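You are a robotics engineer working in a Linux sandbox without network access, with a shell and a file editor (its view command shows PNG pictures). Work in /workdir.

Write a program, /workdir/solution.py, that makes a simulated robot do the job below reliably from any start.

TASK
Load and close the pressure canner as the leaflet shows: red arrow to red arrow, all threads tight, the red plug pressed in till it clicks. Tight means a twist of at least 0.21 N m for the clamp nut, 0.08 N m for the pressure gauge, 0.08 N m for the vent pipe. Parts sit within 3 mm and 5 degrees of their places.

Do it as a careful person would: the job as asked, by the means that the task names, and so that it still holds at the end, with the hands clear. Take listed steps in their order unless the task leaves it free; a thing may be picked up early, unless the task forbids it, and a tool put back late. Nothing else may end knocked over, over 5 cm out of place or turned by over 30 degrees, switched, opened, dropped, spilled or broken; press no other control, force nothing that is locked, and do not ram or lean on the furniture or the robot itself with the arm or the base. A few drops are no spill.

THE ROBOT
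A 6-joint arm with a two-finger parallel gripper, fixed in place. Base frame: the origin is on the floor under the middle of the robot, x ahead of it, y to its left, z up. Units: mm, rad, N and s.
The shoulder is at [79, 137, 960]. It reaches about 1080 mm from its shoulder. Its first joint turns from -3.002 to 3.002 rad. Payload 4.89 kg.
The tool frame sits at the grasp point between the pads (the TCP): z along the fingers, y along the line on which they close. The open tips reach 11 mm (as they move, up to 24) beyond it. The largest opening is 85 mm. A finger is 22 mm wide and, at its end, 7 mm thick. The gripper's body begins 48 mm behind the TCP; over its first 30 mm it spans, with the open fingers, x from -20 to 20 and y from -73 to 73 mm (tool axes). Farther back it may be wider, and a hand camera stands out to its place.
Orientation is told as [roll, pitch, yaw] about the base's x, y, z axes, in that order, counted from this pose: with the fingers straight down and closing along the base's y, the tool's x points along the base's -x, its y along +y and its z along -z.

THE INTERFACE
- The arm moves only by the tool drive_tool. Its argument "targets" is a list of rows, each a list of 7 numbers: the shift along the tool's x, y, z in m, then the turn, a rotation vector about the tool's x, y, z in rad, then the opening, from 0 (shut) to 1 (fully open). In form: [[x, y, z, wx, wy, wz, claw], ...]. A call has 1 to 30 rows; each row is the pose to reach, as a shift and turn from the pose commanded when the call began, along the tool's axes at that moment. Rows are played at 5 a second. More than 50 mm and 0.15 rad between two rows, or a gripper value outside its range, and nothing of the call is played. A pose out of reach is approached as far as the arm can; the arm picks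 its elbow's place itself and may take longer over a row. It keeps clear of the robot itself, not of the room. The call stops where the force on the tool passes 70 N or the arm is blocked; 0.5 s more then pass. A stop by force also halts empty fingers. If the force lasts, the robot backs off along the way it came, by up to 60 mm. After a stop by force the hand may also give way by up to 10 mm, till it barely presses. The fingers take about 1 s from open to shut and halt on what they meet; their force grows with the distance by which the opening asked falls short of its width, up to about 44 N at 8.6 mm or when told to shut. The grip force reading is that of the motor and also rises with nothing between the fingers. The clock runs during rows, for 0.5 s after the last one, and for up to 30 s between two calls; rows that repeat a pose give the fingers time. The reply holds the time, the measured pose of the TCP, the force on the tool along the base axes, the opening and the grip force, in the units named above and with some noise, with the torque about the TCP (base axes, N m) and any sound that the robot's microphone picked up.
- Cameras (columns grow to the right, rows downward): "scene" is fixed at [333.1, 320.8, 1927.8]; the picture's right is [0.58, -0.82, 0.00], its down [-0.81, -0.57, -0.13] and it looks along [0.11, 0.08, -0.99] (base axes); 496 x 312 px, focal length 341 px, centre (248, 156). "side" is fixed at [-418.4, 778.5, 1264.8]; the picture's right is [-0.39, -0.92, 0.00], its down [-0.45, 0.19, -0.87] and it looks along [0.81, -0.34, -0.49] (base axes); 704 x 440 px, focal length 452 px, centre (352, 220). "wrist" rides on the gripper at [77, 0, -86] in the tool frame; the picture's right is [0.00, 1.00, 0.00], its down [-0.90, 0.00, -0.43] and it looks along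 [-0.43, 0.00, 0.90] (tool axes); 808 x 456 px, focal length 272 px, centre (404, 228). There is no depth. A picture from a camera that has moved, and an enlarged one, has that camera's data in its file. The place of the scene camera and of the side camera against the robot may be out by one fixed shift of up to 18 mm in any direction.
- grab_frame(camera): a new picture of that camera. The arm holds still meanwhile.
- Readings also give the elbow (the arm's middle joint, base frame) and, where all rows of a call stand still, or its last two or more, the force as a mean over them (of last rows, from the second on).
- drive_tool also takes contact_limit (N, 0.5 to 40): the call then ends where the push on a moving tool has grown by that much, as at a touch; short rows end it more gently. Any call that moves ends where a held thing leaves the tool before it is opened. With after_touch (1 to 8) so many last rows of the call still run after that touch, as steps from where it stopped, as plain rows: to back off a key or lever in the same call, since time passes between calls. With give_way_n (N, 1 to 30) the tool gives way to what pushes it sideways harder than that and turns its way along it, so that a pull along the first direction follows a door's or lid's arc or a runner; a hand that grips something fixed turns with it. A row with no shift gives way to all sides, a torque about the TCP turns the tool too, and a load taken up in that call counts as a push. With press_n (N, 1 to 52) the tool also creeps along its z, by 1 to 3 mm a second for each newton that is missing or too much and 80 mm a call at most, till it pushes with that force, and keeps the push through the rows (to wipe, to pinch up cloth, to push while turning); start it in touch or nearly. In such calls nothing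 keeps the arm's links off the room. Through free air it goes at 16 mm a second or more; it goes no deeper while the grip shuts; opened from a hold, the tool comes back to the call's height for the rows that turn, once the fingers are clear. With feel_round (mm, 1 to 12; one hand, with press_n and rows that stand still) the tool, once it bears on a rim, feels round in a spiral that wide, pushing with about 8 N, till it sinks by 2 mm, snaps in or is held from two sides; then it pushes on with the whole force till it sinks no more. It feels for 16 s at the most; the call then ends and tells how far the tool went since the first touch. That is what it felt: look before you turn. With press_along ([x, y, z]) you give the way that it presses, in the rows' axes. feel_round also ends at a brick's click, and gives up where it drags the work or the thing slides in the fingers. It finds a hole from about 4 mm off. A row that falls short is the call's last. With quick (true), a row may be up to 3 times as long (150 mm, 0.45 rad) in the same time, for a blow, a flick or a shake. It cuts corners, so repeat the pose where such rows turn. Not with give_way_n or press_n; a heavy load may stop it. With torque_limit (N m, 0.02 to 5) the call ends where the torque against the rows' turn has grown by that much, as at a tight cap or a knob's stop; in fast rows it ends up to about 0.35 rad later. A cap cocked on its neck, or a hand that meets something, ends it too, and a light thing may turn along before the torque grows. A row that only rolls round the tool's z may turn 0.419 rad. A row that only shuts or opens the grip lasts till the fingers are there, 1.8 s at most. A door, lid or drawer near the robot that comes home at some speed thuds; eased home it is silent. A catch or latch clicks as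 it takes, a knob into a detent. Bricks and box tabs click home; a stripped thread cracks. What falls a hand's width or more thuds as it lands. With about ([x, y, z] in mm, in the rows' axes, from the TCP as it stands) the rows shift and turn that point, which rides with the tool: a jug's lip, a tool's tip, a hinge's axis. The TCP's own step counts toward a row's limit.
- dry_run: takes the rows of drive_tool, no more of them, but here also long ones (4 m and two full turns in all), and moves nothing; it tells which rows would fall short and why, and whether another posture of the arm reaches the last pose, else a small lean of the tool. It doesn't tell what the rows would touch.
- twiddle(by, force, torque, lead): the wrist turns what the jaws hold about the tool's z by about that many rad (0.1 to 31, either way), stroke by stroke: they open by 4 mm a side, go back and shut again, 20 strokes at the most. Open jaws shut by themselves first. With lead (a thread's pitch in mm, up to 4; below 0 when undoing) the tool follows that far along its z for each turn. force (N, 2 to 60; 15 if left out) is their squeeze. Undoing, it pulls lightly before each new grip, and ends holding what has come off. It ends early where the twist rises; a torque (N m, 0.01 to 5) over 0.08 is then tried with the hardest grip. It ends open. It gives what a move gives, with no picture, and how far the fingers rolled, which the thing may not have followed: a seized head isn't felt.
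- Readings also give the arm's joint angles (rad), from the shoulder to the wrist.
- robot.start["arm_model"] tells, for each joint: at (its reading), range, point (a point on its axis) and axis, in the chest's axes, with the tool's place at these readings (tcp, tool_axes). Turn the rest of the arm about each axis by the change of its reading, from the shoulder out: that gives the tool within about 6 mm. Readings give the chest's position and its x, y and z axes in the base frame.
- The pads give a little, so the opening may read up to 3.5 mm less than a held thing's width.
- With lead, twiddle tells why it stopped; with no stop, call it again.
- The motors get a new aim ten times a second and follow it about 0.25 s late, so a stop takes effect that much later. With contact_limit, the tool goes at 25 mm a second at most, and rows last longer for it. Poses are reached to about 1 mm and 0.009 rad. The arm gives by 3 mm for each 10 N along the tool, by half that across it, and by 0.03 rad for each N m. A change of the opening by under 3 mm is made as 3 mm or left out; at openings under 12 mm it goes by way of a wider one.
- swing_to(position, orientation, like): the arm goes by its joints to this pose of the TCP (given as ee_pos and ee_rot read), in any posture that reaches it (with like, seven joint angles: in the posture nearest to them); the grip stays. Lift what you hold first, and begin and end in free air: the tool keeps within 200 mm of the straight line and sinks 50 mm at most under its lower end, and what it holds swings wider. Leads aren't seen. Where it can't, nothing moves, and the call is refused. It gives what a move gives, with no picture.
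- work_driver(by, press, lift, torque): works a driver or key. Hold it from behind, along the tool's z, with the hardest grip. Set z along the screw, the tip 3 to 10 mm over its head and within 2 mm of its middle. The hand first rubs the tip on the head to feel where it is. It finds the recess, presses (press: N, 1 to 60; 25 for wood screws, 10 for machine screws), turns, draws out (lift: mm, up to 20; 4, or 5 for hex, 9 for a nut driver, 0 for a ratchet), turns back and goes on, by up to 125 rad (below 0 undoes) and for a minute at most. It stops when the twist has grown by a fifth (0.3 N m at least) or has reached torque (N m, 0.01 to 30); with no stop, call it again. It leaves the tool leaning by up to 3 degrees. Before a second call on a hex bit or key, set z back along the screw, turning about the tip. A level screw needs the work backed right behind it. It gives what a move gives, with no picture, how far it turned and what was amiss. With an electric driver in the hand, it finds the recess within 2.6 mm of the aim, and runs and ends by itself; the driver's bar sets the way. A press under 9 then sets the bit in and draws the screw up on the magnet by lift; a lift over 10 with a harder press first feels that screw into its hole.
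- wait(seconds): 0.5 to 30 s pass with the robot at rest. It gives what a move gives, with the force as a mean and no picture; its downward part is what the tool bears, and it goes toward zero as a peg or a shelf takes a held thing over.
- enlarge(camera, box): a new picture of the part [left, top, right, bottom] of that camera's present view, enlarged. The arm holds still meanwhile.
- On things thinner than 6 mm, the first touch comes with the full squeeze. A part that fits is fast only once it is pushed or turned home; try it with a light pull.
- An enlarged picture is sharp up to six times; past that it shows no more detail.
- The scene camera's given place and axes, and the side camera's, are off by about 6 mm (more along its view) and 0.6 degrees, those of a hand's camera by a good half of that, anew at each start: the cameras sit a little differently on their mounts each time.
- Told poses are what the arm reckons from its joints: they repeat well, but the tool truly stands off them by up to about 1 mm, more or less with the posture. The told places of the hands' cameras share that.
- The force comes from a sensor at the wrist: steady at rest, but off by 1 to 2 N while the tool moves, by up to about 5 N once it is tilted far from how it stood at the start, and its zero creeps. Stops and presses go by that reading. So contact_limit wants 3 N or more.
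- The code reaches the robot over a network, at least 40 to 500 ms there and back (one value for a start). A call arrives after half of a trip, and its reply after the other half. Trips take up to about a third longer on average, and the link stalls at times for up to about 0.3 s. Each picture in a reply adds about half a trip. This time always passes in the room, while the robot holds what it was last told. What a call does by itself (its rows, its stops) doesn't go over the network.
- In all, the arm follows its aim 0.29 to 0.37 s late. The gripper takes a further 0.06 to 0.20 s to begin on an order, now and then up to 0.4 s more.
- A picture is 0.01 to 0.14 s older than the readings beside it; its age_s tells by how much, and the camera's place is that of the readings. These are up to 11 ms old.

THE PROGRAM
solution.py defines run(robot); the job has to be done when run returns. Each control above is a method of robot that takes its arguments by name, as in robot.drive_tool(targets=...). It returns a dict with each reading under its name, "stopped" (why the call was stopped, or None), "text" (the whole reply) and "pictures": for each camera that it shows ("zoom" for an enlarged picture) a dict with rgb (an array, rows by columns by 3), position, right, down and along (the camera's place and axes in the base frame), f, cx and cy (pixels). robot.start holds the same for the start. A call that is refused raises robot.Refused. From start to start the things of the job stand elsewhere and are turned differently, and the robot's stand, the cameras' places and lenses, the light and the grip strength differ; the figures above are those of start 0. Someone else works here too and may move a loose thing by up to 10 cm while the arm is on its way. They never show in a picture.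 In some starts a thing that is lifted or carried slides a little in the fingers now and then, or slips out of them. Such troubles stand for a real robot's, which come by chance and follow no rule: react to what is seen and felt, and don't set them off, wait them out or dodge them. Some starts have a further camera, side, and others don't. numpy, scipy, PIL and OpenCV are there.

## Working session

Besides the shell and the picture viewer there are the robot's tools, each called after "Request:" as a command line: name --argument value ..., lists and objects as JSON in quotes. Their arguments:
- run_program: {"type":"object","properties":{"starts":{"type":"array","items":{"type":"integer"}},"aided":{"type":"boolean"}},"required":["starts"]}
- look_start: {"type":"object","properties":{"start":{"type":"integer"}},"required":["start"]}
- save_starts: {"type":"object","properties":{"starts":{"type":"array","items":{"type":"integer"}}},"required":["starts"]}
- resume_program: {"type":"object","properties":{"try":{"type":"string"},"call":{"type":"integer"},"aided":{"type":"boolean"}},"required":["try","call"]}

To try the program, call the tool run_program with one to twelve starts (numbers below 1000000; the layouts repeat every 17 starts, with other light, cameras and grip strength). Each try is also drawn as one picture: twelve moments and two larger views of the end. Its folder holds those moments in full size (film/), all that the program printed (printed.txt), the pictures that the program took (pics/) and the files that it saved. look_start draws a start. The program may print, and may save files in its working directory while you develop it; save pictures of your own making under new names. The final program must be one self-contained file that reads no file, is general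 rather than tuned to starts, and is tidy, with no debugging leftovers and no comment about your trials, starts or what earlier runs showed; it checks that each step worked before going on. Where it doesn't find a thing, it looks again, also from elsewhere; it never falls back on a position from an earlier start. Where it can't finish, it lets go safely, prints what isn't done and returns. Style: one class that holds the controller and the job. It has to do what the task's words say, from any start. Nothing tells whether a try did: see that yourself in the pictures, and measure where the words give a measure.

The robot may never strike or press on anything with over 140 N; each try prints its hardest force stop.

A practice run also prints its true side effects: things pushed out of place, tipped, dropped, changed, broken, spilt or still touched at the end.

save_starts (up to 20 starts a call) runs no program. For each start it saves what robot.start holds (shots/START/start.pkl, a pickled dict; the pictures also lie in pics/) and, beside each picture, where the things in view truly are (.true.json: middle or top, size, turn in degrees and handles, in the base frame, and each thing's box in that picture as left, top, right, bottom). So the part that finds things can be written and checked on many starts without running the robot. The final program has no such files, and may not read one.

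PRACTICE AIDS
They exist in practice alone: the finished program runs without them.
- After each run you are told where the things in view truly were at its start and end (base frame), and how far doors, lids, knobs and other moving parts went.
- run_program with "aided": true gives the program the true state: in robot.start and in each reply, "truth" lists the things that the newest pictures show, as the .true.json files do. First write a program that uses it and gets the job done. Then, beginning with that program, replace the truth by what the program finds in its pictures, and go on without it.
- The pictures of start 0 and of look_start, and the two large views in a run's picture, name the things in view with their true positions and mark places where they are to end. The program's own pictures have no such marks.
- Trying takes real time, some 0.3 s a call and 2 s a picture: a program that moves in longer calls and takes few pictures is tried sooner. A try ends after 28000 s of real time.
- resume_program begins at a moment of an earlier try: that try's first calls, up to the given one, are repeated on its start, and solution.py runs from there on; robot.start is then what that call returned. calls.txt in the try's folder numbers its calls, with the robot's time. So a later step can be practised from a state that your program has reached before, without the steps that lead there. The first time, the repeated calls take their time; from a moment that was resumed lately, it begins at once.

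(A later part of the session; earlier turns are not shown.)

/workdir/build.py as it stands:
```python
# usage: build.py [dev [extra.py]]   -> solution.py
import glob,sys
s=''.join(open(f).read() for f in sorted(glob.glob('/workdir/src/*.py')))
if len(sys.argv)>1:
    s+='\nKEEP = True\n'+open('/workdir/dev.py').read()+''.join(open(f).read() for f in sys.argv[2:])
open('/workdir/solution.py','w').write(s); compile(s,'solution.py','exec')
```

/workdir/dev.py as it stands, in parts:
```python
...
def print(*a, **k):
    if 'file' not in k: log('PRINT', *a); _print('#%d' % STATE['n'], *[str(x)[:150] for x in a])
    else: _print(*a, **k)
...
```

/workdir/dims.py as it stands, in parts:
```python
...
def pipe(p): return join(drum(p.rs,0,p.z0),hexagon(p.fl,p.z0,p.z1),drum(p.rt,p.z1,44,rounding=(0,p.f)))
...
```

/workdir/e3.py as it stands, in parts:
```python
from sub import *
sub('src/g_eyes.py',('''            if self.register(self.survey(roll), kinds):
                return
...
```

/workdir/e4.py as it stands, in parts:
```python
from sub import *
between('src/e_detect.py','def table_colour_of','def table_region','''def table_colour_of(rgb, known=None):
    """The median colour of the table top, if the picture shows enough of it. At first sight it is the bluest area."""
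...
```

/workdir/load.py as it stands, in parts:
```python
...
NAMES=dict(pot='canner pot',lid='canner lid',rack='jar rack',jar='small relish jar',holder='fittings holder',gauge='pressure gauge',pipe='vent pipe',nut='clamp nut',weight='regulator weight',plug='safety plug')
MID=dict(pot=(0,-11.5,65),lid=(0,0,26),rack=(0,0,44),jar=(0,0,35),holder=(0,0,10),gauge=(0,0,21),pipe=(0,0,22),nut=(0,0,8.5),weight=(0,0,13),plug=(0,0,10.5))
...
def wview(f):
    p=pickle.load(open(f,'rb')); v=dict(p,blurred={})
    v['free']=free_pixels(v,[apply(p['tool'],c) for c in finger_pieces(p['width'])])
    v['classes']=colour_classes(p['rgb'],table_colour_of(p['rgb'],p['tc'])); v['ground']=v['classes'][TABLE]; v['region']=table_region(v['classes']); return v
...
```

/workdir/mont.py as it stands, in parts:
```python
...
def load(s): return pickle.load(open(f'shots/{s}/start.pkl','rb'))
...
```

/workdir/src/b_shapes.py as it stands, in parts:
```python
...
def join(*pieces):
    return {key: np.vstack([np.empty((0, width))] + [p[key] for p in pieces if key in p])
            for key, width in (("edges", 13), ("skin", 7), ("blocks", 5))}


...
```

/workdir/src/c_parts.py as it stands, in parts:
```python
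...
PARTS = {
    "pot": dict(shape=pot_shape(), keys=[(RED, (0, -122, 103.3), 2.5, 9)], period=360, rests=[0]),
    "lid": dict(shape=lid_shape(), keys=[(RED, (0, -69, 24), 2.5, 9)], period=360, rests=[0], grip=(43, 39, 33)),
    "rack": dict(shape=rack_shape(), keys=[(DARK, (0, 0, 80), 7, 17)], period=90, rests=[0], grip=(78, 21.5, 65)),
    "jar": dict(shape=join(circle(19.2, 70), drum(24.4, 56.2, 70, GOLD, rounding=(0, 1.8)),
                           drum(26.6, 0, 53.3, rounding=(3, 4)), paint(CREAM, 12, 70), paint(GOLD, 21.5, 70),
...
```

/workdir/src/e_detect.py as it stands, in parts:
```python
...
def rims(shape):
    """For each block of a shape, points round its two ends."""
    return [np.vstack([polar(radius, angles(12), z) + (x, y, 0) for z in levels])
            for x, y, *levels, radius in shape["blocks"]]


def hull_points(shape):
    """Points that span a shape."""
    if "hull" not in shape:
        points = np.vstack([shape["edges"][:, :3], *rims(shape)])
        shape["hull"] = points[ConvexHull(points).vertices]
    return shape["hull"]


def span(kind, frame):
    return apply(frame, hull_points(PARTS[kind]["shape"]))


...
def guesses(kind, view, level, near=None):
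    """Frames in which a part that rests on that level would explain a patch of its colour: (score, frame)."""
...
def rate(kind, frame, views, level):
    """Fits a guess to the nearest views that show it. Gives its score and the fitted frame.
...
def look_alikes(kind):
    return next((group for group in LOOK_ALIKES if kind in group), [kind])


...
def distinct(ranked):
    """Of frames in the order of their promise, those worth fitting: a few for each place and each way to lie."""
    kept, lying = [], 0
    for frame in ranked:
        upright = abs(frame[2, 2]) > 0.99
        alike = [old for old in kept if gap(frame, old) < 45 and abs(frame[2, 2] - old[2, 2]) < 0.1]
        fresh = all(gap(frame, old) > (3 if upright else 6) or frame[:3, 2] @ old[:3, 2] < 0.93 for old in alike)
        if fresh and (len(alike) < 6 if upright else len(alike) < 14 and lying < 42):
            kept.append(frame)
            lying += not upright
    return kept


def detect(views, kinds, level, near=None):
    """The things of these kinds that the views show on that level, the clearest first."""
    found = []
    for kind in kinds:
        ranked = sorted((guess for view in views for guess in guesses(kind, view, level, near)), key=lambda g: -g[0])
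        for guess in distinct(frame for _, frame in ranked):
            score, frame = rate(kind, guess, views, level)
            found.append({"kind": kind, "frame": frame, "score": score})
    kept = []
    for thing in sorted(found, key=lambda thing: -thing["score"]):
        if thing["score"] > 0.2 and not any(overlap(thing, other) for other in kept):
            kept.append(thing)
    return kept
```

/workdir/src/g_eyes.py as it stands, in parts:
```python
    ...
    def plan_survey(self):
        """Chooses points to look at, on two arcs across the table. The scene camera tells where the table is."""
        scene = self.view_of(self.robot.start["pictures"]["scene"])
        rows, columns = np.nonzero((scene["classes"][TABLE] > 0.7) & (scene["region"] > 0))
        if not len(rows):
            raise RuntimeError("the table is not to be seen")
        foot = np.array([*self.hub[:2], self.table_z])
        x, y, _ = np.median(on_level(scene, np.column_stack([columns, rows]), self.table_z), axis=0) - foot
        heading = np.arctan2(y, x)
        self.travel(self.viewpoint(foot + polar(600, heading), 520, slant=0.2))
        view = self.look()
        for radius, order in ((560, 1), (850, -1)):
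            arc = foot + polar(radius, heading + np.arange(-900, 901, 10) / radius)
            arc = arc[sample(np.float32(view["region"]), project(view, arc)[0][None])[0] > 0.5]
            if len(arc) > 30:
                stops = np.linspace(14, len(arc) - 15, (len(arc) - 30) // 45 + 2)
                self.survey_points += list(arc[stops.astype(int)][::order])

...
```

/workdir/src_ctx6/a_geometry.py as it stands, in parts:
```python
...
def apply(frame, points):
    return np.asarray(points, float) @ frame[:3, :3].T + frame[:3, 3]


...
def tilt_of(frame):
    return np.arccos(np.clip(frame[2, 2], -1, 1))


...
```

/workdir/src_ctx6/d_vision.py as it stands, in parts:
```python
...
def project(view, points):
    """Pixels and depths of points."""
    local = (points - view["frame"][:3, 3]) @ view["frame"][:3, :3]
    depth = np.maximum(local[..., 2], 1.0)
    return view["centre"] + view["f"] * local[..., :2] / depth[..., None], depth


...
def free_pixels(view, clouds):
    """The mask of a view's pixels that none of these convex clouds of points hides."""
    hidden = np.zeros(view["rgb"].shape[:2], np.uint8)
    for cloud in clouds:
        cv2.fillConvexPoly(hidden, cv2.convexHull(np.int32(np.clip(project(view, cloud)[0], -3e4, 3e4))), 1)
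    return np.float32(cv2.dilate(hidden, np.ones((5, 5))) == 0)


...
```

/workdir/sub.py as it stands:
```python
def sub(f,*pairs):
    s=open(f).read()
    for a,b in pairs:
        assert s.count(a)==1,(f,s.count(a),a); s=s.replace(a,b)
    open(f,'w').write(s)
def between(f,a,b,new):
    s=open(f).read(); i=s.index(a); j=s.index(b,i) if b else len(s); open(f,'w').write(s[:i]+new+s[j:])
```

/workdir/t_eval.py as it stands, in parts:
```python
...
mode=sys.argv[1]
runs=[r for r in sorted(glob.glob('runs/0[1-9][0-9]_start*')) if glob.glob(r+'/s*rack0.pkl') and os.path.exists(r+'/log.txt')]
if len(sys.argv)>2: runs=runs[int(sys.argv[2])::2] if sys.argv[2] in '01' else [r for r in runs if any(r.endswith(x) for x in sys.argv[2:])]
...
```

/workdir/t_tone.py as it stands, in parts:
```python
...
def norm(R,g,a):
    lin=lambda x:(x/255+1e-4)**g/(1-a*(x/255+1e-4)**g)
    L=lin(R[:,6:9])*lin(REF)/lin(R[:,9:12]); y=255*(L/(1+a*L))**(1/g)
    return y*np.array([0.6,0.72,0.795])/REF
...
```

```bash
cd /workdir && pkill -f t_eval.py; export OMP_NUM_THREADS=1 OPENBLAS_NUM_THREADS=1; cat > t_x.py <<'E'
from load import *
import sys
run,kind=sys.argv[1:3]; run='runs/'+run
num=lambda f:int(f.split('/w')[-1][:-4])
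fs=sorted(glob.glob(run+'/w*.pkl'),key=num); snap=sorted(glob.glob(run+'/s*rack0.pkl'))[0]; L=pickle.load(open(snap,'rb'))
first=int(snap.split('/s')[-1][:3]); vs=[wview(f) for f in fs if num(f)<=first]; vs=[v for v in vs[1:] if v['f']<330]
truth={}
for v in vs:
    v['frame']=v['frame']@L['mount']
    for t in v['truth']:
        if t['name']==NAMES[kind]: truth[tuple(t['centre'])]=t
tz=L['table_z']; print(tz,[(t['centre'],t['tilt']) for t in truth.values()])
ranked=sorted((g for v in vs for g in guesses(kind,v,tz)),key=lambda g:-g[0]); D=distinct(f for _,f in ranked); print(len(ranked),len(D))
for t in truth.values():
    print(t['centre'])
    for s,f in [(s,f) for s,f in ranked if np.linalg.norm(apply(f,MID[kind])-t['centre'])<14][:5]:
        r,g=rate(kind,f,vs,tz); print('   %.2f'%s,any(f is d for d in D),round(np.degrees(tilt_of(f))),'-> %.2f'%r,apply(g,MID[kind])-t['centre'],'sunk %.1f'%(tz-span(kind,g)[:,2].min()))
E
python t_x.py 015_start118 jar & python t_x.py 015_start27 pipe > e1.txt; wait; cat e1.txt
```

```text
733.1789399370455 [([301.0, 299.0, 770.0], 0), ([563.0, 171.0, 770.0], 0), ([789.0, 37.0, 770.0], 0), ([609.0, 46.0, 770.0], 0)]
28 19
[301.0, 299.0, 770.0]
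   0.35 True 0 -> 0.25 [ 0.97 -1.65 -3.79] sunk -1.0
[563.0, 171.0, 770.0]
   0.86 True 0 -> 0.38 [ 0.31 -0.9  -2.71] sunk -2.1
   0.42 True 0 -> 0.38 [ 0.32 -0.9  -2.72] sunk -2.1
   0.27 True 90 -> 0.03 [ 4.74 -7.13 -9.18] sunk -1.5
   0.24 False 90 -> 0.03 [ 7.46 -5.04 -9.68] sunk -1.2
   0.24 True 90 -> 0.04 [-2.13 -3.39 -9.07] sunk 0.0
[789.0, 37.0, 770.0]
   0.97 True 0 -> 0.61 [ 0.12 -0.4  -1.84] sunk -3.0
   0.83 False 0 -> 0.61 [ 0.12 -0.4  -1.84] sunk -3.0
   0.69 False 0 -> 0.61 [ 0.12 -0.4  -1.82] sunk -3.0
   0.66 False 0 -> 0.61 [ 0.11 -0.41 -1.84] sunk -3.0
   0.42 False 0 -> 0.61 [ 0.12 -0.4  -1.84] sunk -3.0
[609.0, 46.0, 770.0]
   0.82 True 0 -> 0.58 [-0.14 -0.4  -2.76] sunk -2.1
   0.81 False 0 -> 0.58 [-0.15 -0.38 -2.73] sunk -2.1
   0.27 True 0 -> 0.16 [-0.37  4.68 -4.19] sunk -0.6
   0.23 True 0 -> 0.15 [-4.11 -1.68 -4.44] sunk -0.4
732.6326669287636 [([1019.0, 357.0, 745.0], 90)]
503 48
[1019.0, 357.0, 745.0]
   0.92 True 65 -> 0.08 [-9.56 -4.98  2.54] sunk 0.3
   0.92 False 65 -> 0.08 [-9.56 -4.98  2.54] sunk 0.3
   0.87 False 65 -> 0.09 [-9.74 -5.88  2.97] sunk 0.3
   0.87 False 65 -> 0.09 [-9.74 -5.88  2.97] sunk 0.3
   0.86 True 65 -> 0.07 [-11.46  -1.14   2.88] sunk -0.4
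```

```bash
cd /workdir && export OMP_NUM_THREADS=1 OPENBLAS_NUM_THREADS=1; python - <<'E'
from sub import *
sub('src/e_detect.py',
('''        points = np.vstack([shape["edges"][:, :3], *rims(shape)])
''','''        core, _, one, other, radius = np.split(shape["edges"], [3, 6, 9, 12], axis=1)
        points = np.vstack([core + radius * one, core + radius * other, *rims(shape)])
'''),
('''        ranked = sorted((guess for view in views for guess in guesses(kind, view, level, near)), key=lambda g: -g[0])
''','''        taken = [span(thing["kind"], thing["frame"]) for thing in found if thing["score"] > 0.5
                 and thing["kind"] in ("lid", "rack", "jar") and thing["kind"] not in look_alikes(kind)]
        others = [dict(view, region=view["region"] * free_pixels(view, taken)) for view in views]
        ranked = sorted((guess for view in others for guess in guesses(kind, view, level, near)), key=lambda g: -g[0])
'''),('len(alike) < 14 and lying < 42','len(alike) < 12 and lying < 72'))
E
cat > t_sum.py <<'E'
import sys
for l in sys.stdin:
    k=l.index('s ',8); it=l[k+2:].strip().split('; ')
    print(l[:k+1],len(it),'; '.join(x for x in it if not x.islower() or float(x.split()[-1])<0.45))
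E
python -c "
from load import *
for k in PARTS: h=hull_points(PARTS[k]['shape']); print(k,len(h),h.min(0),h.max(0))"
(timeout 560 python t_eval.py survey 015_start27 015_start118 012_start22 016_start219 > e0.txt 2>&1 &  timeout 560 python t_eval.py survey 010_start10 015_start213 012_start28 016_start116 > e1.txt 2>&1; wait); cat e0.txt e1.txt | python t_sum.py
```

```text
pot 144 [-138.56 -133.39    0.  ] [138.56 105.94 131.  ]
lid 259 [-104.54 -104.54    6.2 ] [104.54 104.54  53.  ]
rack 170 [-88.95 -88.95   0.  ] [88.95 88.95 88.  ]
jar 291 [-26.6  -26.59   0.  ] [26.55 26.59 70.  ]
holder 48 [-22.61 -96.11   0.  ] [22.61 96.11 20.  ]
gauge 155 [-22.04 -22.04   0.  ] [22.04 22.04 42.  ]
pipe 72 [-10.3  -11.89   0.  ] [10.3  11.89 44.  ]
nut 69 [-14.8 -15.3   0. ] [14.8 15.3 17. ]
weight 160 [-15.7  -15.68   0.  ] [15.62 15.68 26.  ]
plug 88 [-10.27 -10.27   0.  ] [10.27 10.27 21.  ]
012_start22 104s 17 jar .36; FALSE nut .29; FALSE weight .20
015_start118 90s 16 JAR MISSED; jar .38; pipe .39; FALSE gauge .32
015_start27 72s 17 hold .33; jar .37; PIPE MISSED; FALSE gauge .29; FALSE weight .22
016_start219 66s 16 jar .35; pipe .38; FALSE weight .20
010_start10 127s 17 hold .39; FALSE gauge .21; FALSE weight .21
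012_start28 92s 15 plug(TILT) .62; jar .38; jar .42
015_start213 68s 19 FALSE gauge .25; FALSE pipe .23; FALSE weight .21; FALSE gauge .20
016_start116 63s 15 pipe .42
```

```bash
cd /workdir && export OMP_NUM_THREADS=1 OPENBLAS_NUM_THREADS=1; cat >> t_x.py <<'E'
outs=[]
for t in truth.values():
  if len(sys.argv)>3 and int(t['centre'][0])!=int(sys.argv[3]): continue
  for v in vs:
    u=project(v,np.array(t['centre']))[0]
    if 0<u[0]<808 and 0<u[1]<456:
        im=cv2.getRectSubPix(v['rgb'][:,:,::-1].copy(),(90,90),tuple(map(float,u))); outs.append(cv2.resize(im,None,fx=3,fy=3,interpolation=cv2.INTER_CUBIC))
cv2.imwrite('v/%s.png'%kind,np.hstack(outs+[outs[0]*0]*(5-len(outs))))
E
python t_x.py 015_start118 jar 301 >/dev/null & python t_x.py 015_start27 pipe > e1.txt; wait; cat e1.txt; python -c "
import cv2,numpy as np
cv2.imwrite('v/m.png',np.vstack([cv2.imread('v/jar.png')[:,:1350],cv2.imread('v/pipe.png')[:,:1350]]))"; grep -m1 register runs/015_start27/log.txt | cut -c1-600
```

```text
732.6326669287636 [([1019.0, 357.0, 745.0], 90)]
504 78
[1019.0, 357.0, 745.0]
   0.92 True 65 -> 0.08 [-9.56 -4.98  2.54] sunk 0.3
   0.92 False 65 -> 0.08 [-9.56 -4.98  2.54] sunk 0.3
   0.87 False 65 -> 0.09 [-9.74 -5.88  2.97] sunk 0.3
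   0.87 False 65 -> 0.09 [-9.74 -5.88  2.97] sunk 0.3
   0.86 True 65 -> 0.07 [-11.46  -1.14   2.88] sunk -0.4
  59.8 #33 register nut 0.76 [290 652 732] t0; lid 0.76 [397 813 732] t0; nut 0.76 [226 709 732] t0; plug 0.68 [913 221 732] t0; weight 0.67 [338 524 731] t0; rack 0.66 [802 386 732] t0; jar 0.53 [889 137 732] t0; gauge 0.49 [954 337 745] t0; jar 0.48 [783 214 732] t0; jar 0.44 [664 284 732] t0; jar 0.38 [1044  249  732] t0; holder 0.33 [917 290 732] t0; weight 0.30 [750 640 747] t79; weight 0.26 [455 414 757] t179; gauge 0.22 [1102  277  736] t55 
```

View /workdir/v/m.png

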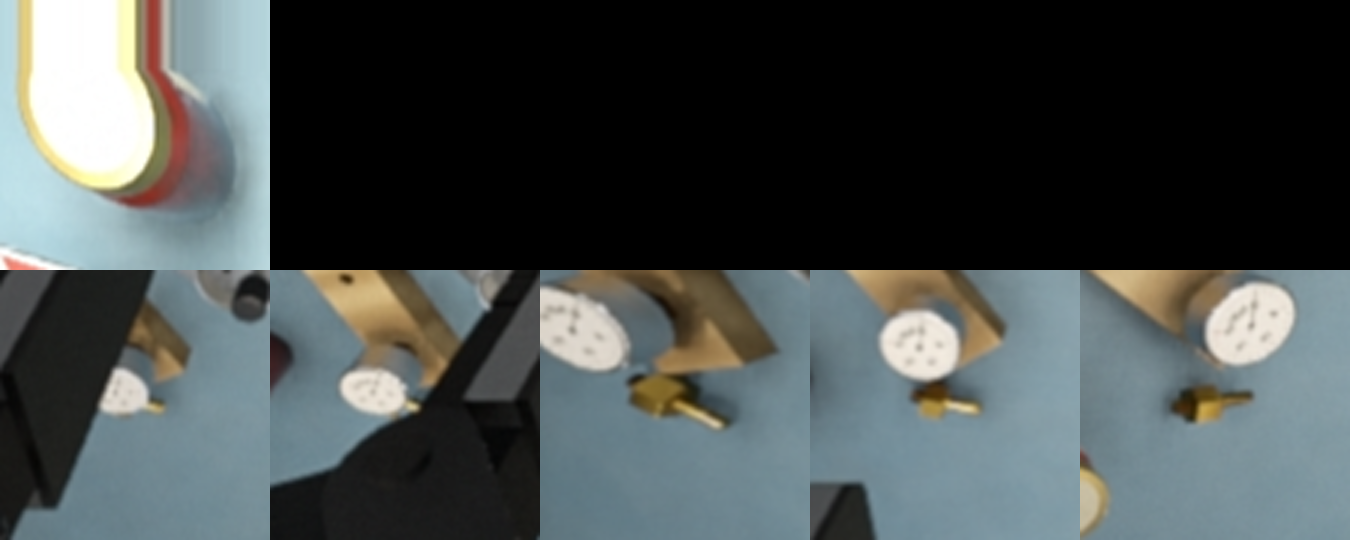

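```bash
cd /workdir && export OMP_NUM_THREADS=1 OPENBLAS_NUM_THREADS=1; python - <<'E'
s=open('t_x.py').read().split('for t in truth.values():\n    print')[0]
s+='''
t=list(truth.values())[0]; print(t)
for k,(s,f) in [(k,(s,f)) for k,(s,f) in enumerate(ranked) if np.linalg.norm(apply(f,MID[kind])-t['centre'])<22 and abs(f[2,2])<.2][:14]:
        r,g=rate(kind,f,vs,tz); print(k,'   %.2f'%s,any(f is d for d in D),f[:3,2],'-> %.2f'%r,apply(g,MID[kind])-t['centre'],g[:3,2],'sunk %.1f'%(tz-span(kind,g)[:,2].min()))
print([tuple(int(x) for x in d[:2,3]) for d in D][::3])
'''
open('t_y.py','w').write(s)
E
python t_y.py 015_start27 pipe
```

```text
732.6326669287636 [([1019.0, 357.0, 745.0], 90)]
504 78
{'name': 'vent pipe', 'centre': [1019.0, 357.0, 745.0], 'size': [21.0, 24.0, 44.0], 'yaw': 95.0, 'tilt': 90, 'foot_top_z': [735.0, 756.0]}
12    0.64 True [-0.79  0.61  0.  ] -> 0.06 [-9.17 -1.58 -1.59] [-0.8   0.6   0.01] sunk 1.0
13    0.64 False [-0.79  0.61  0.  ] -> 0.06 [-9.17 -1.58 -1.59] [-0.8   0.6   0.01] sunk 1.0
16    0.60 False [-0.92  0.38  0.  ] -> 0.06 [-5.12 -6.63 -2.5 ] [-0.91  0.4   0.04] sunk 1.2
17    0.60 False [-0.92  0.38  0.  ] -> 0.06 [-5.12 -6.63 -2.5 ] [-0.91  0.4   0.04] sunk 1.2
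18    0.59 True [ 0.99 -0.13  0.  ] -> 0.08 [ 5.42 -8.2  -2.56] [ 0.98 -0.2  -0.  ] sunk 0.9
19    0.59 False [ 0.99 -0.13  0.  ] -> 0.08 [ 5.42 -8.2  -2.56] [ 0.98 -0.2  -0.  ] sunk 0.9
20    0.59 False [-0.61  0.79  0.  ] -> 0.16 [-5.43  1.04 -2.38] [-0.6   0.8  -0.03] sunk 1.6
21    0.59 False [-0.61  0.79  0.  ] -> 0.16 [-5.43  1.04 -2.38] [-0.6   0.8  -0.03] sunk 1.6
24    0.56 True [-0.13  0.99  0.  ] -> 0.19 [-0.46  0.23 -3.13] [-0.07  1.   -0.02] sunk 1.1
25    0.56 False [-0.13  0.99  0.  ] -> 0.19 [-0.46  0.23 -3.13] [-0.07  1.   -0.02] sunk 1.1
27    0.50 True [ 0.99 -0.13  0.  ] -> 0.03 [-6.22 -6.76 -2.48] [ 0.99 -0.02 -0.11] sunk 1.5
28    0.50 False [0.13 0.99 0.  ] -> 0.16 [-0.51  0.22 -3.16] [-0.07  1.   -0.02] sunk 2.4
29    0.50 False [0.13 0.99 0.  ] -> 0.16 [-0.51  0.22 -3.16] [-0.07  1.   -0.02] sunk 2.4
30    0.48 True [0.38 0.92 0.  ] -> 0.11 [-0.39  1.29 -2.64] [0.28 0.96 0.04] sunk 2.4
[(1029, 346), (1029, 342), (1020, 333), (1013, 336), (1033, 351), (955, 116), (888, 119), (892, 113), (944, 93), (1022, 348), (1009, 340), (938, 108), (940, 101), (1054, 270), (934, 133), (946, 125), (961, 115), (1047, 272), (1046, 264), (818, 200), (816, 197), (684, 292), (823, 205), (839, 209), (895, 124), (683, 265)]
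```

```bash
cd /workdir && python - <<'E'
from sub import *
sub('src/g_eyes.py',('((560, 1), (850, -1))','((520, 1), (850, -1))'))
E
python build.py dev x_rests.py
```

```text
(no output)
```

Request:
run_program --starts '[1,3,118,8]' --aided true

```text
start 1: the simulator could not run this start; take another

start 3: the program ran to its end; ended at 2998 s after 1067 calls; force stops 0; side effects: none; picture: runs/019_start3/film.png
truly, at the start (base frame, mm): canner pot middle [466.0, 466.0, 800.0], turned -39.0 degrees; jar rack middle [677.0, 306.0, 779.0], turned -45.0 degrees; small relish jar middle [398.0, 303.0, 770.0], turned -41.0 degrees; small relish jar middle [583.0, 162.0, 770.0], turned 172.0 degrees; small relish jar middle [855.0, 83.0, 770.0], turned 137.0 degrees; small relish jar middle [735.0, 1.0, 770.0], turned -53.0 degrees; canner lid middle [294.0, 834.0, 761.0], turned 72.0 degrees; regulator weight middle [315.0, 373.0, 748.0], turned 27.0 degrees; clamp nut middle [167.0, 690.0, 743.0], turned 47.0 degrees; clamp nut middle [64.0, 690.0, 743.0], turned 121.0 degrees; clamp nut middle [151.0, 510.0, 743.0], turned -78.0 degrees; clamp nut middle [224.0, 539.0, 743.0], turned 17.0 degrees; pressure gauge middle [909.0, 196.0, 756.0], turned -13.0 degrees; vent pipe middle [603.0, 26.0, 745.0], turned 108.0 degrees; safety plug middle [629.0, -4.0, 746.0], turned -60.0 degrees; fittings holder middle [781.0, 202.0, 745.0], turned -45.0 degrees
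truly, at the end (base frame, mm): canner pot middle [466.0, 466.0, 800.0], turned -39.0 degrees; jar rack middle [677.0, 306.0, 779.0], turned -45.0 degrees; small relish jar middle [398.0, 303.0, 770.0], turned -41.0 degrees; small relish jar middle [583.0, 162.0, 770.0], turned 172.0 degrees; small relish jar middle [855.0, 83.0, 770.0], turned 137.0 degrees; small relish jar middle [735.0, 1.0, 770.0], turned -53.0 degrees; canner lid middle [294.0, 834.0, 761.0], turned 72.0 degrees; regulator weight middle [500.0, 245.0, 748.0], turned -125.0 degrees; clamp nut middle [167.0, 690.0, 743.0], turned 47.0 degrees; clamp nut middle [64.0, 690.0, 743.0], turned 121.0 degrees; clamp nut middle [220.0, 590.0, 743.0], turned -26.0 degrees; clamp nut middle [305.0, 636.0, 743.0], turned 24.0 degrees; pressure gauge middle [708.0, 453.0, 758.0], turned -145.0 degrees; vent pipe middle [99.0, 612.0, 745.0], turned 79.0 degrees; safety plug middle [666.0, 80.0, 746.0], turned -40.0 degrees
#264 Trying again: the gauge is not to be found.
#338 Trying again: the gauge is not to be found.
#416 Trying again: the gauge is not to be found.
#493 Trying again: the gauge is not to be found.
#570 Trying again: the gauge is not to be found.
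#652 Trying again: the gauge is not to be found.
#736 Trying again: the gauge is not to be found.
#806 Trying again: the gauge is not to be found.
#892 Trying again: the gauge is not to be found.
#973 Trying again: the gauge is not to be found.
#973 GAVE UP gauge a step went wrong ten times

start 118: the program ran to its end; ended at 5530 s after 1791 calls; force stops 0; side effects: none; picture: runs/019_start118/film.png
truly, at the start (base frame, mm): canner pot middle [419.0, 419.0, 800.0], turned -45.0 degrees; jar rack middle [672.0, 301.0, 779.0], turned 35.0 degrees; small relish jar middle [301.0, 299.0, 770.0], turned -33.0 degrees; small relish jar middle [563.0, 171.0, 770.0], turned 99.0 degrees; small relish jar middle [789.0, 37.0, 770.0], turned -171.0 degrees; small relish jar middle [609.0, 46.0, 770.0], turned -41.0 degrees; canner lid middle [222.0, 765.0, 761.0], turned -166.0 degrees; regulator weight middle [440.0, 164.0, 748.0], turned -138.0 degrees; clamp nut middle [192.0, 489.0, 743.0], turned 85.0 degrees; clamp nut middle [106.0, 583.0, 743.0], turned -97.0 degrees; clamp nut middle [376.0, 634.0, 743.0], turned -132.0 degrees; clamp nut middle [12.0, 614.0, 743.0], turned 8.0 degrees; pressure gauge middle [809.0, 137.0, 756.0], turned -150.0 degrees; vent pipe middle [692.0, -39.0, 745.0], turned -132.0 degrees; safety plug middle [466.0, 107.0, 746.0], turned -22.0 degrees
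truly, at the end (base frame, mm): canner pot middle [419.0, 419.0, 800.0], turned -45.0 degrees; jar rack middle [672.0, 301.0, 779.0], turned 35.0 degrees; small relish jar middle [301.0, 299.0, 770.0], turned -33.0 degrees; small relish jar middle [563.0, 171.0, 770.0], turned 99.0 degrees; small relish jar middle [789.0, 37.0, 770.0], turned -171.0 degrees; small relish jar middle [609.0, 46.0, 770.0], turned -41.0 degrees; canner lid middle [222.0, 765.0, 761.0], turned -166.0 degrees; regulator weight middle [254.0, 586.0, 751.0], turned -34.0 degrees; clamp nut middle [7.0, 722.0, 743.0], turned 102.0 degrees; clamp nut middle [51.0, 786.0, 743.0], turned -98.0 degrees; clamp nut middle [376.0, 634.0, 743.0], turned -132.0 degrees; clamp nut middle [12.0, 614.0, 743.0], turned 8.0 degrees; pressure gauge middle [883.0, 162.0, 758.0], turned 27.0 degrees; vent pipe middle [785.0, -72.0, 745.0], turned -49.0 degrees; safety plug middle [485.0, 245.0, 746.0], turned -176.0 degrees
#126 Trying again: the plug has been moved.
#193 Trying again: the plug cannot be taken as it lies.
#260 Trying again: the plug cannot be taken as it lies.
#322 Trying again: the plug cannot be taken as it lies.
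#388 Trying again: the plug cannot be taken as it lies.
#450 Trying again: the plug cannot be taken as it lies.
#559 Trying again: the gauge is not to be found.
#617 Trying again: the gauge is not to be found.
#652 Trying again: the gauge is not to be found.
#688 Trying again: the gauge is not to be found.
#724 Trying again: the gauge is not to be found.
#777 Trying again: the gauge is not to be found.
#859 Trying again: the gauge is not to be found.
#937 Trying again: the gauge is not to be found.
#1026 Trying again: the gauge is not to be found.
#1097 Trying again: the gauge is not to be found.
#1097 GAVE UP gauge a step went wrong ten times
#1181 Trying again: the pipe cannot be taken as it lies.
#1243 Trying again: the pipe cannot be taken as it lies.
#1305 Trying again: the pipe cannot be taken as it lies.
#1367 Trying again: the pipe cannot be taken as it lies.
#1429 Trying again: the pipe cannot be taken as it lies.
#1491 Trying again: the pipe cannot be taken as it lies.
#1553 Trying again: the pipe cannot be taken as it lies.
#1615 Trying again: the pipe cannot be taken as it lies.
#1677 Trying again: the pipe cannot be taken as it lies.
#1739 Trying again: the pipe cannot be taken as it lies.
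#1739 GAVE UP pipe a step went wrong ten times

start 8: the simulator could not run this start; take another
```

```bash
cd /workdir; for s in 1 8 3 118; do echo == $s; ls -la --time-style=full-iso runs/019_start$s | awk '{print $7,$9}' | grep -v "^ " | sort | cut -c1-8,19- | awk 'NR<=2 || /w0[23][0-9]|w04|s0|log|calls|printed|\.txt/' | head -24 | tr '\n' ';'; echo; tail -n 3 runs/019_start$s/log.txt | cut -c1-200; done; grep -h "end cpu" runs/01[5-9]*/log.txt | tail -20 | cut -c1-80
```

```text
== 1
03:32:02 solution.py;03:32:03 printed.txt;03:32:40 w021.pkl;03:32:44 w024.pkl;03:32:49 w027.pkl;03:32:54 w030.pkl;03:32:59 w033.pkl;03:35:05 w036.pkl;03:35:08 w038.pkl;03:58:53 w041.pkl;03:58:56 w043.pkl;04:15:48 w046.pkl;04:15:50 w048.pkl;05:14:03 log.txt;
 431.0 #127 plan None
 431.0 #127 plan None
 431.0 #127 plan lean 145 tilt 34 roll 0.1 w 21 open 43 at [ 7.3 -7.3 -7.3]
== 8
03:32:04 solution.py;03:32:04 ..;03:32:43 w021.pkl;03:32:47 w024.pkl;03:32:52 w027.pkl;03:32:56 w030.pkl;03:33:01 w033.pkl;03:35:23 w036.pkl;03:35:26 w038.pkl;03:36:27 w041.pkl;03:36:38 w048.pkl;04:03:05 printed.txt;04:46:03 log.txt;
1540.3 #530 plan None
1540.3 #530 plan None
1540.3 #530 plan lean 130 tilt 49 roll -0.1 w 32 open 54 at [-5.6  9.7  0.4]
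== 3
00:00:00 calls.txt;00:00:00 film.png;03:32:44 w023.pkl;03:32:48 w026.pkl;03:32:53 w029.pkl;03:32:57 w032.pkl;03:33:03 w035.pkl;03:35:04 w038.pkl;03:35:07 w040.pkl;03:35:50 w043.pkl;04:46:19 printed.txt;05:04:22 log.txt;
2989.6 #1063 hold sup 0.97 d [ 0.2 -0.  -0.2] tilt 0.2 dyaw 0.1 moved [ 0.2 -0.  -0.2] ERR [-0.3 -1.1 -0.7] tilt 0/1 yaw 5/24
2994.4 #1065    drive 10 {'contact_limit': 4} p [305.0, 635.6, 761.9] F [-1.0, 0.3, 1.5] Mz 0.06 w 29.9 q6 -0.044 stopped in row 9: the force on the tool changed by as much as was asked; the commanded
2997.6 #1067 end cpu 2058.011713987 MB 452
== 118
00:00:00 calls.txt;00:00:00 film.png;03:32:49 w023.pkl;03:32:54 w026.pkl;03:33:00 w029.pkl;03:33:05 w032.pkl;03:33:10 w035.pkl;03:35:18 w038.pkl;03:35:21 w040.pkl;03:41:59 w043.pkl;03:42:02 w045.pkl;03:50:45 w048.pkl;08:31:29 printed.txt;08:38:28 log.txt;
5521.3 #1787 hold sup 0.85 d [ 0.1  0.  -0.2] tilt 0.1 dyaw -0.2 moved [ 0.1  0.  -0.2] ERR [-0.4 -0.7 -2. ] tilt 1/1 yaw -7/-98
5526.8 #1789    drive 10 {'contact_limit': 4} p [50.3, 785.3, 759.8] F [-1.3, -0.2, 1.5] Mz -0.01 w 30.1 q6 -0.024 stopped in row 10: the force on the tool changed by as much as was asked; the command
5530.2 #1791 end cpu 13310.007867812 MB 443
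2139.7 #982 end cpu 183.300110075 MB 429
2496.6 #1275 end cpu 152.522176725 MB 388
1695.8 #795 end cpu 101.609105741 MB 331
1598.5 #789 end cpu 107.440163383 MB 386
1517.2 #772 end cpu 118.440962206 MB 368
1600.2 #782 end cpu 134.492662487 MB 358
1723.5 #878 end cpu 123.519202278 MB 357
1941.6 #806 end cpu 145.230269056 MB 363
2511.8 #1221 end cpu 293.416177323 MB 349
1617.8 #773 end cpu 131.785165972 MB 351
3035.3 #1158 end cpu 641.943240155 MB 356
2965.3 #1107 end cpu 852.728396782 MB 427
1083.8 #463 end cpu 141.758925549 MB 345
3007.7 #1230 end cpu 744.984925071 MB 386
 432.4 #218 end cpu 100.04083667 MB 359
 273.0 #152 end cpu 80.953752081 MB 360
   2.0 #33 end cpu 1.447749727 MB 129
   1.9 #33 end cpu 1.466588164 MB 128
5530.2 #1791 end cpu 13310.007867812 MB 443
2997.6 #1067 end cpu 2058.011713987 MB 452
```

```bash
cd /workdir; for s in 1 8 3; do echo == $s; grep -E "====|LAID|CANNOT|TAKEN|DROP|PRINT|picked" runs/019_start$s/log.txt | grep -v "gauge is not" | cut -c1-120 | head -42; done
```

```text
== 1
  70.7 #33 ==== kind weight
 112.1 #38 CANNOT LAY weight 90
 150.7 #43 CANNOT LAY weight 180
 205.2 #54 picked w 32.3
 207.2 #56 TAKEN weight ERR [-0.4 -0.  -1.5] tilt 0/0 yaw 0/-115 misses 0
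 217.9 #60 DROP weight [315.77 488.94 794.16] tilt 21
 267.9 #76 picked w 32.6
 269.8 #78 TAKEN weight ERR [ 0.4  0.9 -0.8] tilt 0/0 yaw 0/-47 misses 0
 284.6 #85 ==== kind plug
 301.7 #93 CANNOT LAY plug 90
 341.9 #99 CANNOT LAY plug 180
 397.3 #111 picked w 20.1
 399.4 #113 TAKEN plug ERR [ 1.2  0.9 -2.7] tilt 1/1 yaw 0/77 misses 0
 411.4 #117 DROP plug [345.01 500.75 782.19] tilt 17
== 8
  65.2 #33 ==== kind weight
 146.6 #44 picked w 32.9
 163.9 #54 LAID weight 90 ERR [-0.7  0.1 -2.1] tilt 90/89 yaw -141/-23
 187.0 #62 PRINT Trying again: the weight has been moved.
 253.0 #82 picked w 32.9
 270.0 #92 LAID weight 180 ERR [-0.4 -0.9  1.3] tilt 179/180 yaw -112/14
 425.6 #154 PRINT Trying again: the weight is not to be found.
 668.0 #238 PRINT Trying again: the weight is not to be found.
1234.0 #418 PRINT Trying again: the weight is not to be found.
== 3
  68.7 #35 ==== kind weight
 142.7 #46 picked w 32.4
 163.2 #57 LAID weight 90 ERR [-3.1  0.1 -0.1] tilt 90/89 yaw 76/-26
 173.3 #62 CANNOT LAY weight 180
 226.2 #73 picked w 32.9
 228.0 #75 TAKEN weight ERR [-0.3 -0.9  0.5] tilt 88/89 yaw -112/-26 misses 0
 236.9 #78 DROP weight [478.68 251.3  816.11] tilt 64
 319.1 #94 picked w 26.0
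 354.3 #113 picked w 32.9
 356.1 #115 TAKEN weight ERR [-0.7 -1.  -0.3] tilt 88/89 yaw 65/-32 misses 0
 374.4 #123 ==== kind plug
 383.4 #128 CANNOT LAY plug 90
 420.7 #133 CANNOT LAY plug 180
 470.2 #144 picked w 19.6
 472.0 #146 TAKEN plug ERR [-0.8  0.1 -0.8] tilt 1/0 yaw 0/-60 misses 0
 478.4 #149 DROP plug [668.12  88.31 784.99] tilt 15
 509.9 #165 picked w 20.0
 511.7 #167 TAKEN plug ERR [-0.8 -0.5 -0.9] tilt 1/0 yaw 0/-32 misses 0
 524.8 #174 ==== kind gauge
 575.3 #185 picked w 44.4
 593.5 #195 LAID gauge 90 ERR [ 0.1  0.4 -1.3] tilt 89/93 yaw 37/-145
2736.3 #973 PRINT GAVE UP gauge a step went wrong ten times
2736.3 #973 ==== kind pipe
2763.8 #984 picked w 23.9
2765.6 #986 TAKEN pipe ERR [-0.3  0.3 -0.7] tilt 87/90 yaw 119/95 misses 0
2778.9 #991 DROP pipe [294.06 637.86 789.68] tilt 25
2812.0 #1007 picked w 23.9
2813.8 #1009 TAKEN pipe ERR [-0.2  0.1 -0.5] tilt 91/90 yaw -108/80 misses 0
2827.1 #1016 ==== kind nut
2835.5 #1021 CANNOT LAY nut 90
2872.8 #1026 CANNOT LAY nut 180
2923.6 #1037 picked w 29.9
2925.4 #1039 TAKEN nut ERR [-0.  -0.4 -0.3] tilt 0/0 yaw 11/-78 misses 0
2931.9 #1042 DROP nut [270.51 626.68 831.43] tilt 22
2981.6 #1058 picked w 29.9
2983.5 #1060 TAKEN nut ERR [ 0.2 -0.4 -0.8] tilt 0/1 yaw -1/17 misses 0
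```

```bash
cd /workdir && grep -E "====|LAID|CANNOT|TAKEN|DROP|PRINT|register (plug|pipe)" runs/019_start118/log.txt | grep -v "gauge is not" | cut -c1-130 | awk '{k=$3$4$5; c[k]++; if (c[k]<9 || $3!="register") print}' | head -70; grep register runs/019_start3/log.txt | sed -n '14,24p' | cut -c1-170; ls runs/019_start118/s*.pkl runs/019_start1/s*.pkl 2>&1 | head
```

```text
  74.7 #35 register plug 0.94 [466 106 733] t0; nut 0.82 [376 633 733] t0; rack 0.79 [672 301 733] t0; weight 0.79 [439 164 733] t
  74.7 #35 ==== kind weight
 115.5 #40 CANNOT LAY weight 90
 153.5 #45 CANNOT LAY weight 180
 208.1 #58 TAKEN weight ERR [-1.3  0.5 -2.3] tilt 0/0 yaw 0/-138 misses 0
 215.0 #61 DROP weight [480.19 254.04 806.41] tilt 21
 338.1 #100 TAKEN weight ERR [-1.1 -1.5 -2.1] tilt 88/89 yaw 59/-26 misses 0
 351.9 #107 ==== kind plug
 365.4 #113 register plug 1.00 [466 107 733] t0 ERR [-0.4 -0.3 -2.1] tilt 0/0 yaw 0/-22
 365.4 #113 CANNOT LAY plug 90
 403.6 #118 register plug 1.00 [465 107 734] t0 ERR [-0.5 -0.3 -1.9] tilt 0/0 yaw 0/-22
 403.6 #118 CANNOT LAY plug 180
 441.7 #123 register plug 1.00 [465 107 733] t0 ERR [-0.7 -0.3 -2.1] tilt 0/0 yaw 0/-22
 447.9 #126 PRINT Trying again: the plug has been moved.
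 462.3 #134 register plug 0.77 [539  26 736] t54 ERR [ 3.1 -3.  -3.6] tilt 54/92 yaw 128/46
 475.7 #140 register plug 0.70 [523  44 743] t90 ERR [ 0.5 -0.1 -2.9] tilt 90/92 yaw 109/46
 545.2 #160 register plug 0.73 [486 244 743] t91 ERR [ 0.1  0.2 -2.7] tilt 91/92 yaw 97/11
 613.9 #179 register plug 0.70 [485 246 743] t91 ERR [-0.1 -0.5 -2.7] tilt 91/92 yaw 61/-26
 672.1 #193 PRINT Trying again: the plug cannot be taken as it lies.
 686.7 #201 register plug 0.72 [484 245 744] t92 ERR [-0.9 -0.3 -1.6] tilt 92/92 yaw 53/-33
 753.8 #221 register plug 0.73 [485 245 743] t92 ERR [-0.8  0.1 -2.4] tilt 92/92 yaw 31/-56
 821.4 #241 register plug 0.34 [475 236 733] t0 ERR [-2.  -2.2 -1.4] tilt 0/92 yaw 0/-48
 830.8 #246 register plug 0.66 [485 244 743] t91 ERR [-0.4 -0.3 -2.4] tilt 91/92 yaw 38/-48
 888.0 #260 PRINT Trying again: the plug cannot be taken as it lies.
 901.2 #268 register plug 0.74 [485 246 743] t89 ERR [-1.2 -0.  -1.9] tilt 89/92 yaw -145/-54
 968.8 #288 register plug 0.73 [485 245 743] t91 ERR [-0.9 -0.1 -2.4] tilt 91/92 yaw 39/-47
1036.5 #308 register plug 0.76 [485 244 743] t91 ERR [-0.5 -0.4 -2. ] tilt 91/92 yaw 37/-55
1094.0 #322 PRINT Trying again: the plug cannot be taken as it lies.
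1108.7 #330 register plug 0.30 [475 235 734] t0 ERR [-3.  -3.3 -0.8] tilt 0/92 yaw 0/-47
1118.0 #335 register plug 0.67 [486 244 743] t92 ERR [-0.4 -0.3 -2.5] tilt 92/92 yaw 39/-47
1186.1 #355 register plug 0.67 [485 244 743] t92 ERR [-0.6 -0.7 -2.1] tilt 92/92 yaw 30/-55
1251.8 #374 register plug 0.66 [486 245 744] t92 ERR [-0.4 -0.8 -1.8] tilt 92/92 yaw 39/-47
1309.1 #388 PRINT Trying again: the plug cannot be taken as it lies.
1322.2 #396 register plug 0.75 [485 245 744] t92 ERR [-1.  -0.4 -1.5] tilt 92/92 yaw 33/-55
1389.4 #416 register plug 0.73 [486 244 743] t91 ERR [-0.8 -0.4 -2.2] tilt 91/92 yaw 41/-47
1456.4 #436 register plug 0.74 [485 245 744] t92 ERR [-1.2 -0.3 -1.8] tilt 92/92 yaw 34/-54
1514.2 #450 PRINT Trying again: the plug cannot be taken as it lies.
1528.5 #458 register plug 0.33 [475 236 734] t0 ERR [-2.9 -3.3 -1. ] tilt 0/92 yaw 0/-45
1544.9 #466 TAKEN plug ERR [-2.8 -2.6 -7.9] tilt 0/90 yaw 0/-56 misses 8
1552.1 #469 DROP plug [478.73 235.13 792.64] tilt 15
1561.0 #474 register plug 0.81 [483 245 731] t0 ERR [-2.5 -3.3 -2. ] tilt 0/57 yaw 0/-100
1572.9 #480 register plug 0.82 [488 255 737] t55 ERR [-0.9 -0.6 -1.2] tilt 55/57 yaw -121/-100
1588.2 #488 TAKEN plug ERR [-0.6 -1.5 -1.4] tilt 59/57 yaw -121/-101 misses 0
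1603.8 #495 ==== kind gauge
1678.5 #517 LAID gauge 90 ERR [-1.  -2.  -3.8] tilt 89/93 yaw -157/27
3118.8 #1097 PRINT GAVE UP gauge a step went wrong ten times
3118.8 #1097 ==== kind pipe
3131.4 #1102 register pipe 0.93 [706 -22 743] t90 ERR [-0.5  0.1 -2.4] tilt 90/90 yaw -6/-132
3154.0 #1111 TAKEN pipe ERR [-0.5 -0.7 -2.9] tilt 89/90 yaw -75/-146 misses 0
3167.6 #1115 DROP pipe [754.64 -63.17 785.76] tilt 39
3179.3 #1121 register pipe 0.43 [777 -73 743] t90 ERR [ 0.3 -0.  -1.9] tilt 90/90 yaw 166/-23
3196.7 #1127 register pipe 0.84 [777 -73 744] t89 ERR [-0.1  0.2 -1.2] tilt 89/90 yaw 56/-23
3269.4 #1147 register pipe 0.93 [771 -56 743] t89 ERR [-0.1  0.5 -1.7] tilt 89/90 yaw 71/-16
3341.5 #1167 register pipe 0.84 [770 -56 743] t89 ERR [-0.3 -0.4 -1.5] tilt 89/90 yaw 3/-38
3402.2 #1181 PRINT Trying again: the pipe cannot be taken as it lies.
3416.8 #1189 register pipe 0.85 [770 -55 743] t89 ERR [-0.2  0.1 -2.1] tilt 89/90 yaw 44/-45
3486.7 #1209 register pipe 0.85 [770 -56 743] t89 ERR [-0.4 -0.2 -2.2] tilt 89/90 yaw 45/-38
3558.5 #1229 register pipe 0.85 [770 -55 743] t89 ERR [-0.6 -0.3 -1.9] tilt 89/90 yaw 45/-45
3618.2 #1243 PRINT Trying again: the pipe cannot be taken as it lies.
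3632.2 #1251 register pipe 0.84 [770 -55 744] t89 ERR [-0.4 -0.3 -1.1] tilt 89/90 yaw 31/-37
3703.9 #1271 register pipe 0.85 [771 -56 743] t89 ERR [-0.1 -0.2 -1.5] tilt 89/90 yaw 1/-44
3775.4 #1291 register pipe 0.84 [771 -56 742] t89 ERR [-0.5 -0.1 -2.4] tilt 89/90 yaw -8/-37
3836.8 #1305 PRINT Trying again: the pipe cannot be taken as it lies.
3851.6 #1313 register pipe 0.82 [769 -55 743] t89 ERR [-0.  -0.3 -1.6] tilt 89/90 yaw 40/-44
3922.6 #1333 register pipe 0.85 [770 -56 743] t90 ERR [-0.1 -0.1 -2. ] tilt 90/90 yaw 83/-37
3993.5 #1353 register pipe 0.83 [770 -55 743] t89 ERR [-0.2  0.5 -2.4] tilt 89/90 yaw 45/-44
4054.4 #1367 PRINT Trying again: the pipe cannot be taken as it lies.
4069.1 #1375 register pipe 0.83 [770 -56 743] t89 ERR [ 0.4 -0.8 -2.3] tilt 89/90 yaw 38/-37
4140.1 #1395 register pipe 0.85 [770 -55 742] t89 ERR [-0.1 -0.5 -2.5] tilt 89/90 yaw 37/-44
4211.0 #1415 register pipe 0.83 [770 -55 743] t89 ERR [-0.6 -0.1 -1.6] tilt 89/90 yaw 52/-37
 607.2 #202 register  
 618.1 #208 register gauge 0.31 [707 466 737] t47; gauge 0.26 [560 118 739] t57 ERR [ 2.4 -1.9 -7. ] tilt 47/93 yaw -70/-145
 636.1 #214 register  
 649.9 #220 register gauge 0.24 [704 469 737] t51 ERR [ 2.4  1.1 -7.6] tilt 51/93 yaw -32/-145
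 668.5 #227 register gauge 0.23 [638 167 738] t53 ERR [ -87.2 -283.5   -7.4] tilt 53/93 yaw 172/-145
 683.4 #233 register  
 701.1 #240 register gauge 0.25 [362 339 738] t51 ERR [-343.  -130.4   -7.4] tilt 51/93 yaw -50/-145
 717.2 #246 register  
 729.5 #252 register  
 755.6 #264 register  
 769.4 #272 register gauge 0.29 [708 467 738] t49; gauge 0.23 [617 127 739] t58 ERR [ 2.2 -1.7 -6.7] tilt 49/93 yaw -29/-145
ls: cannot access 'runs/019_start118/s*.pkl': No such file or directory
ls: cannot access 'runs/019_start1/s*.pkl': No such file or directory
```

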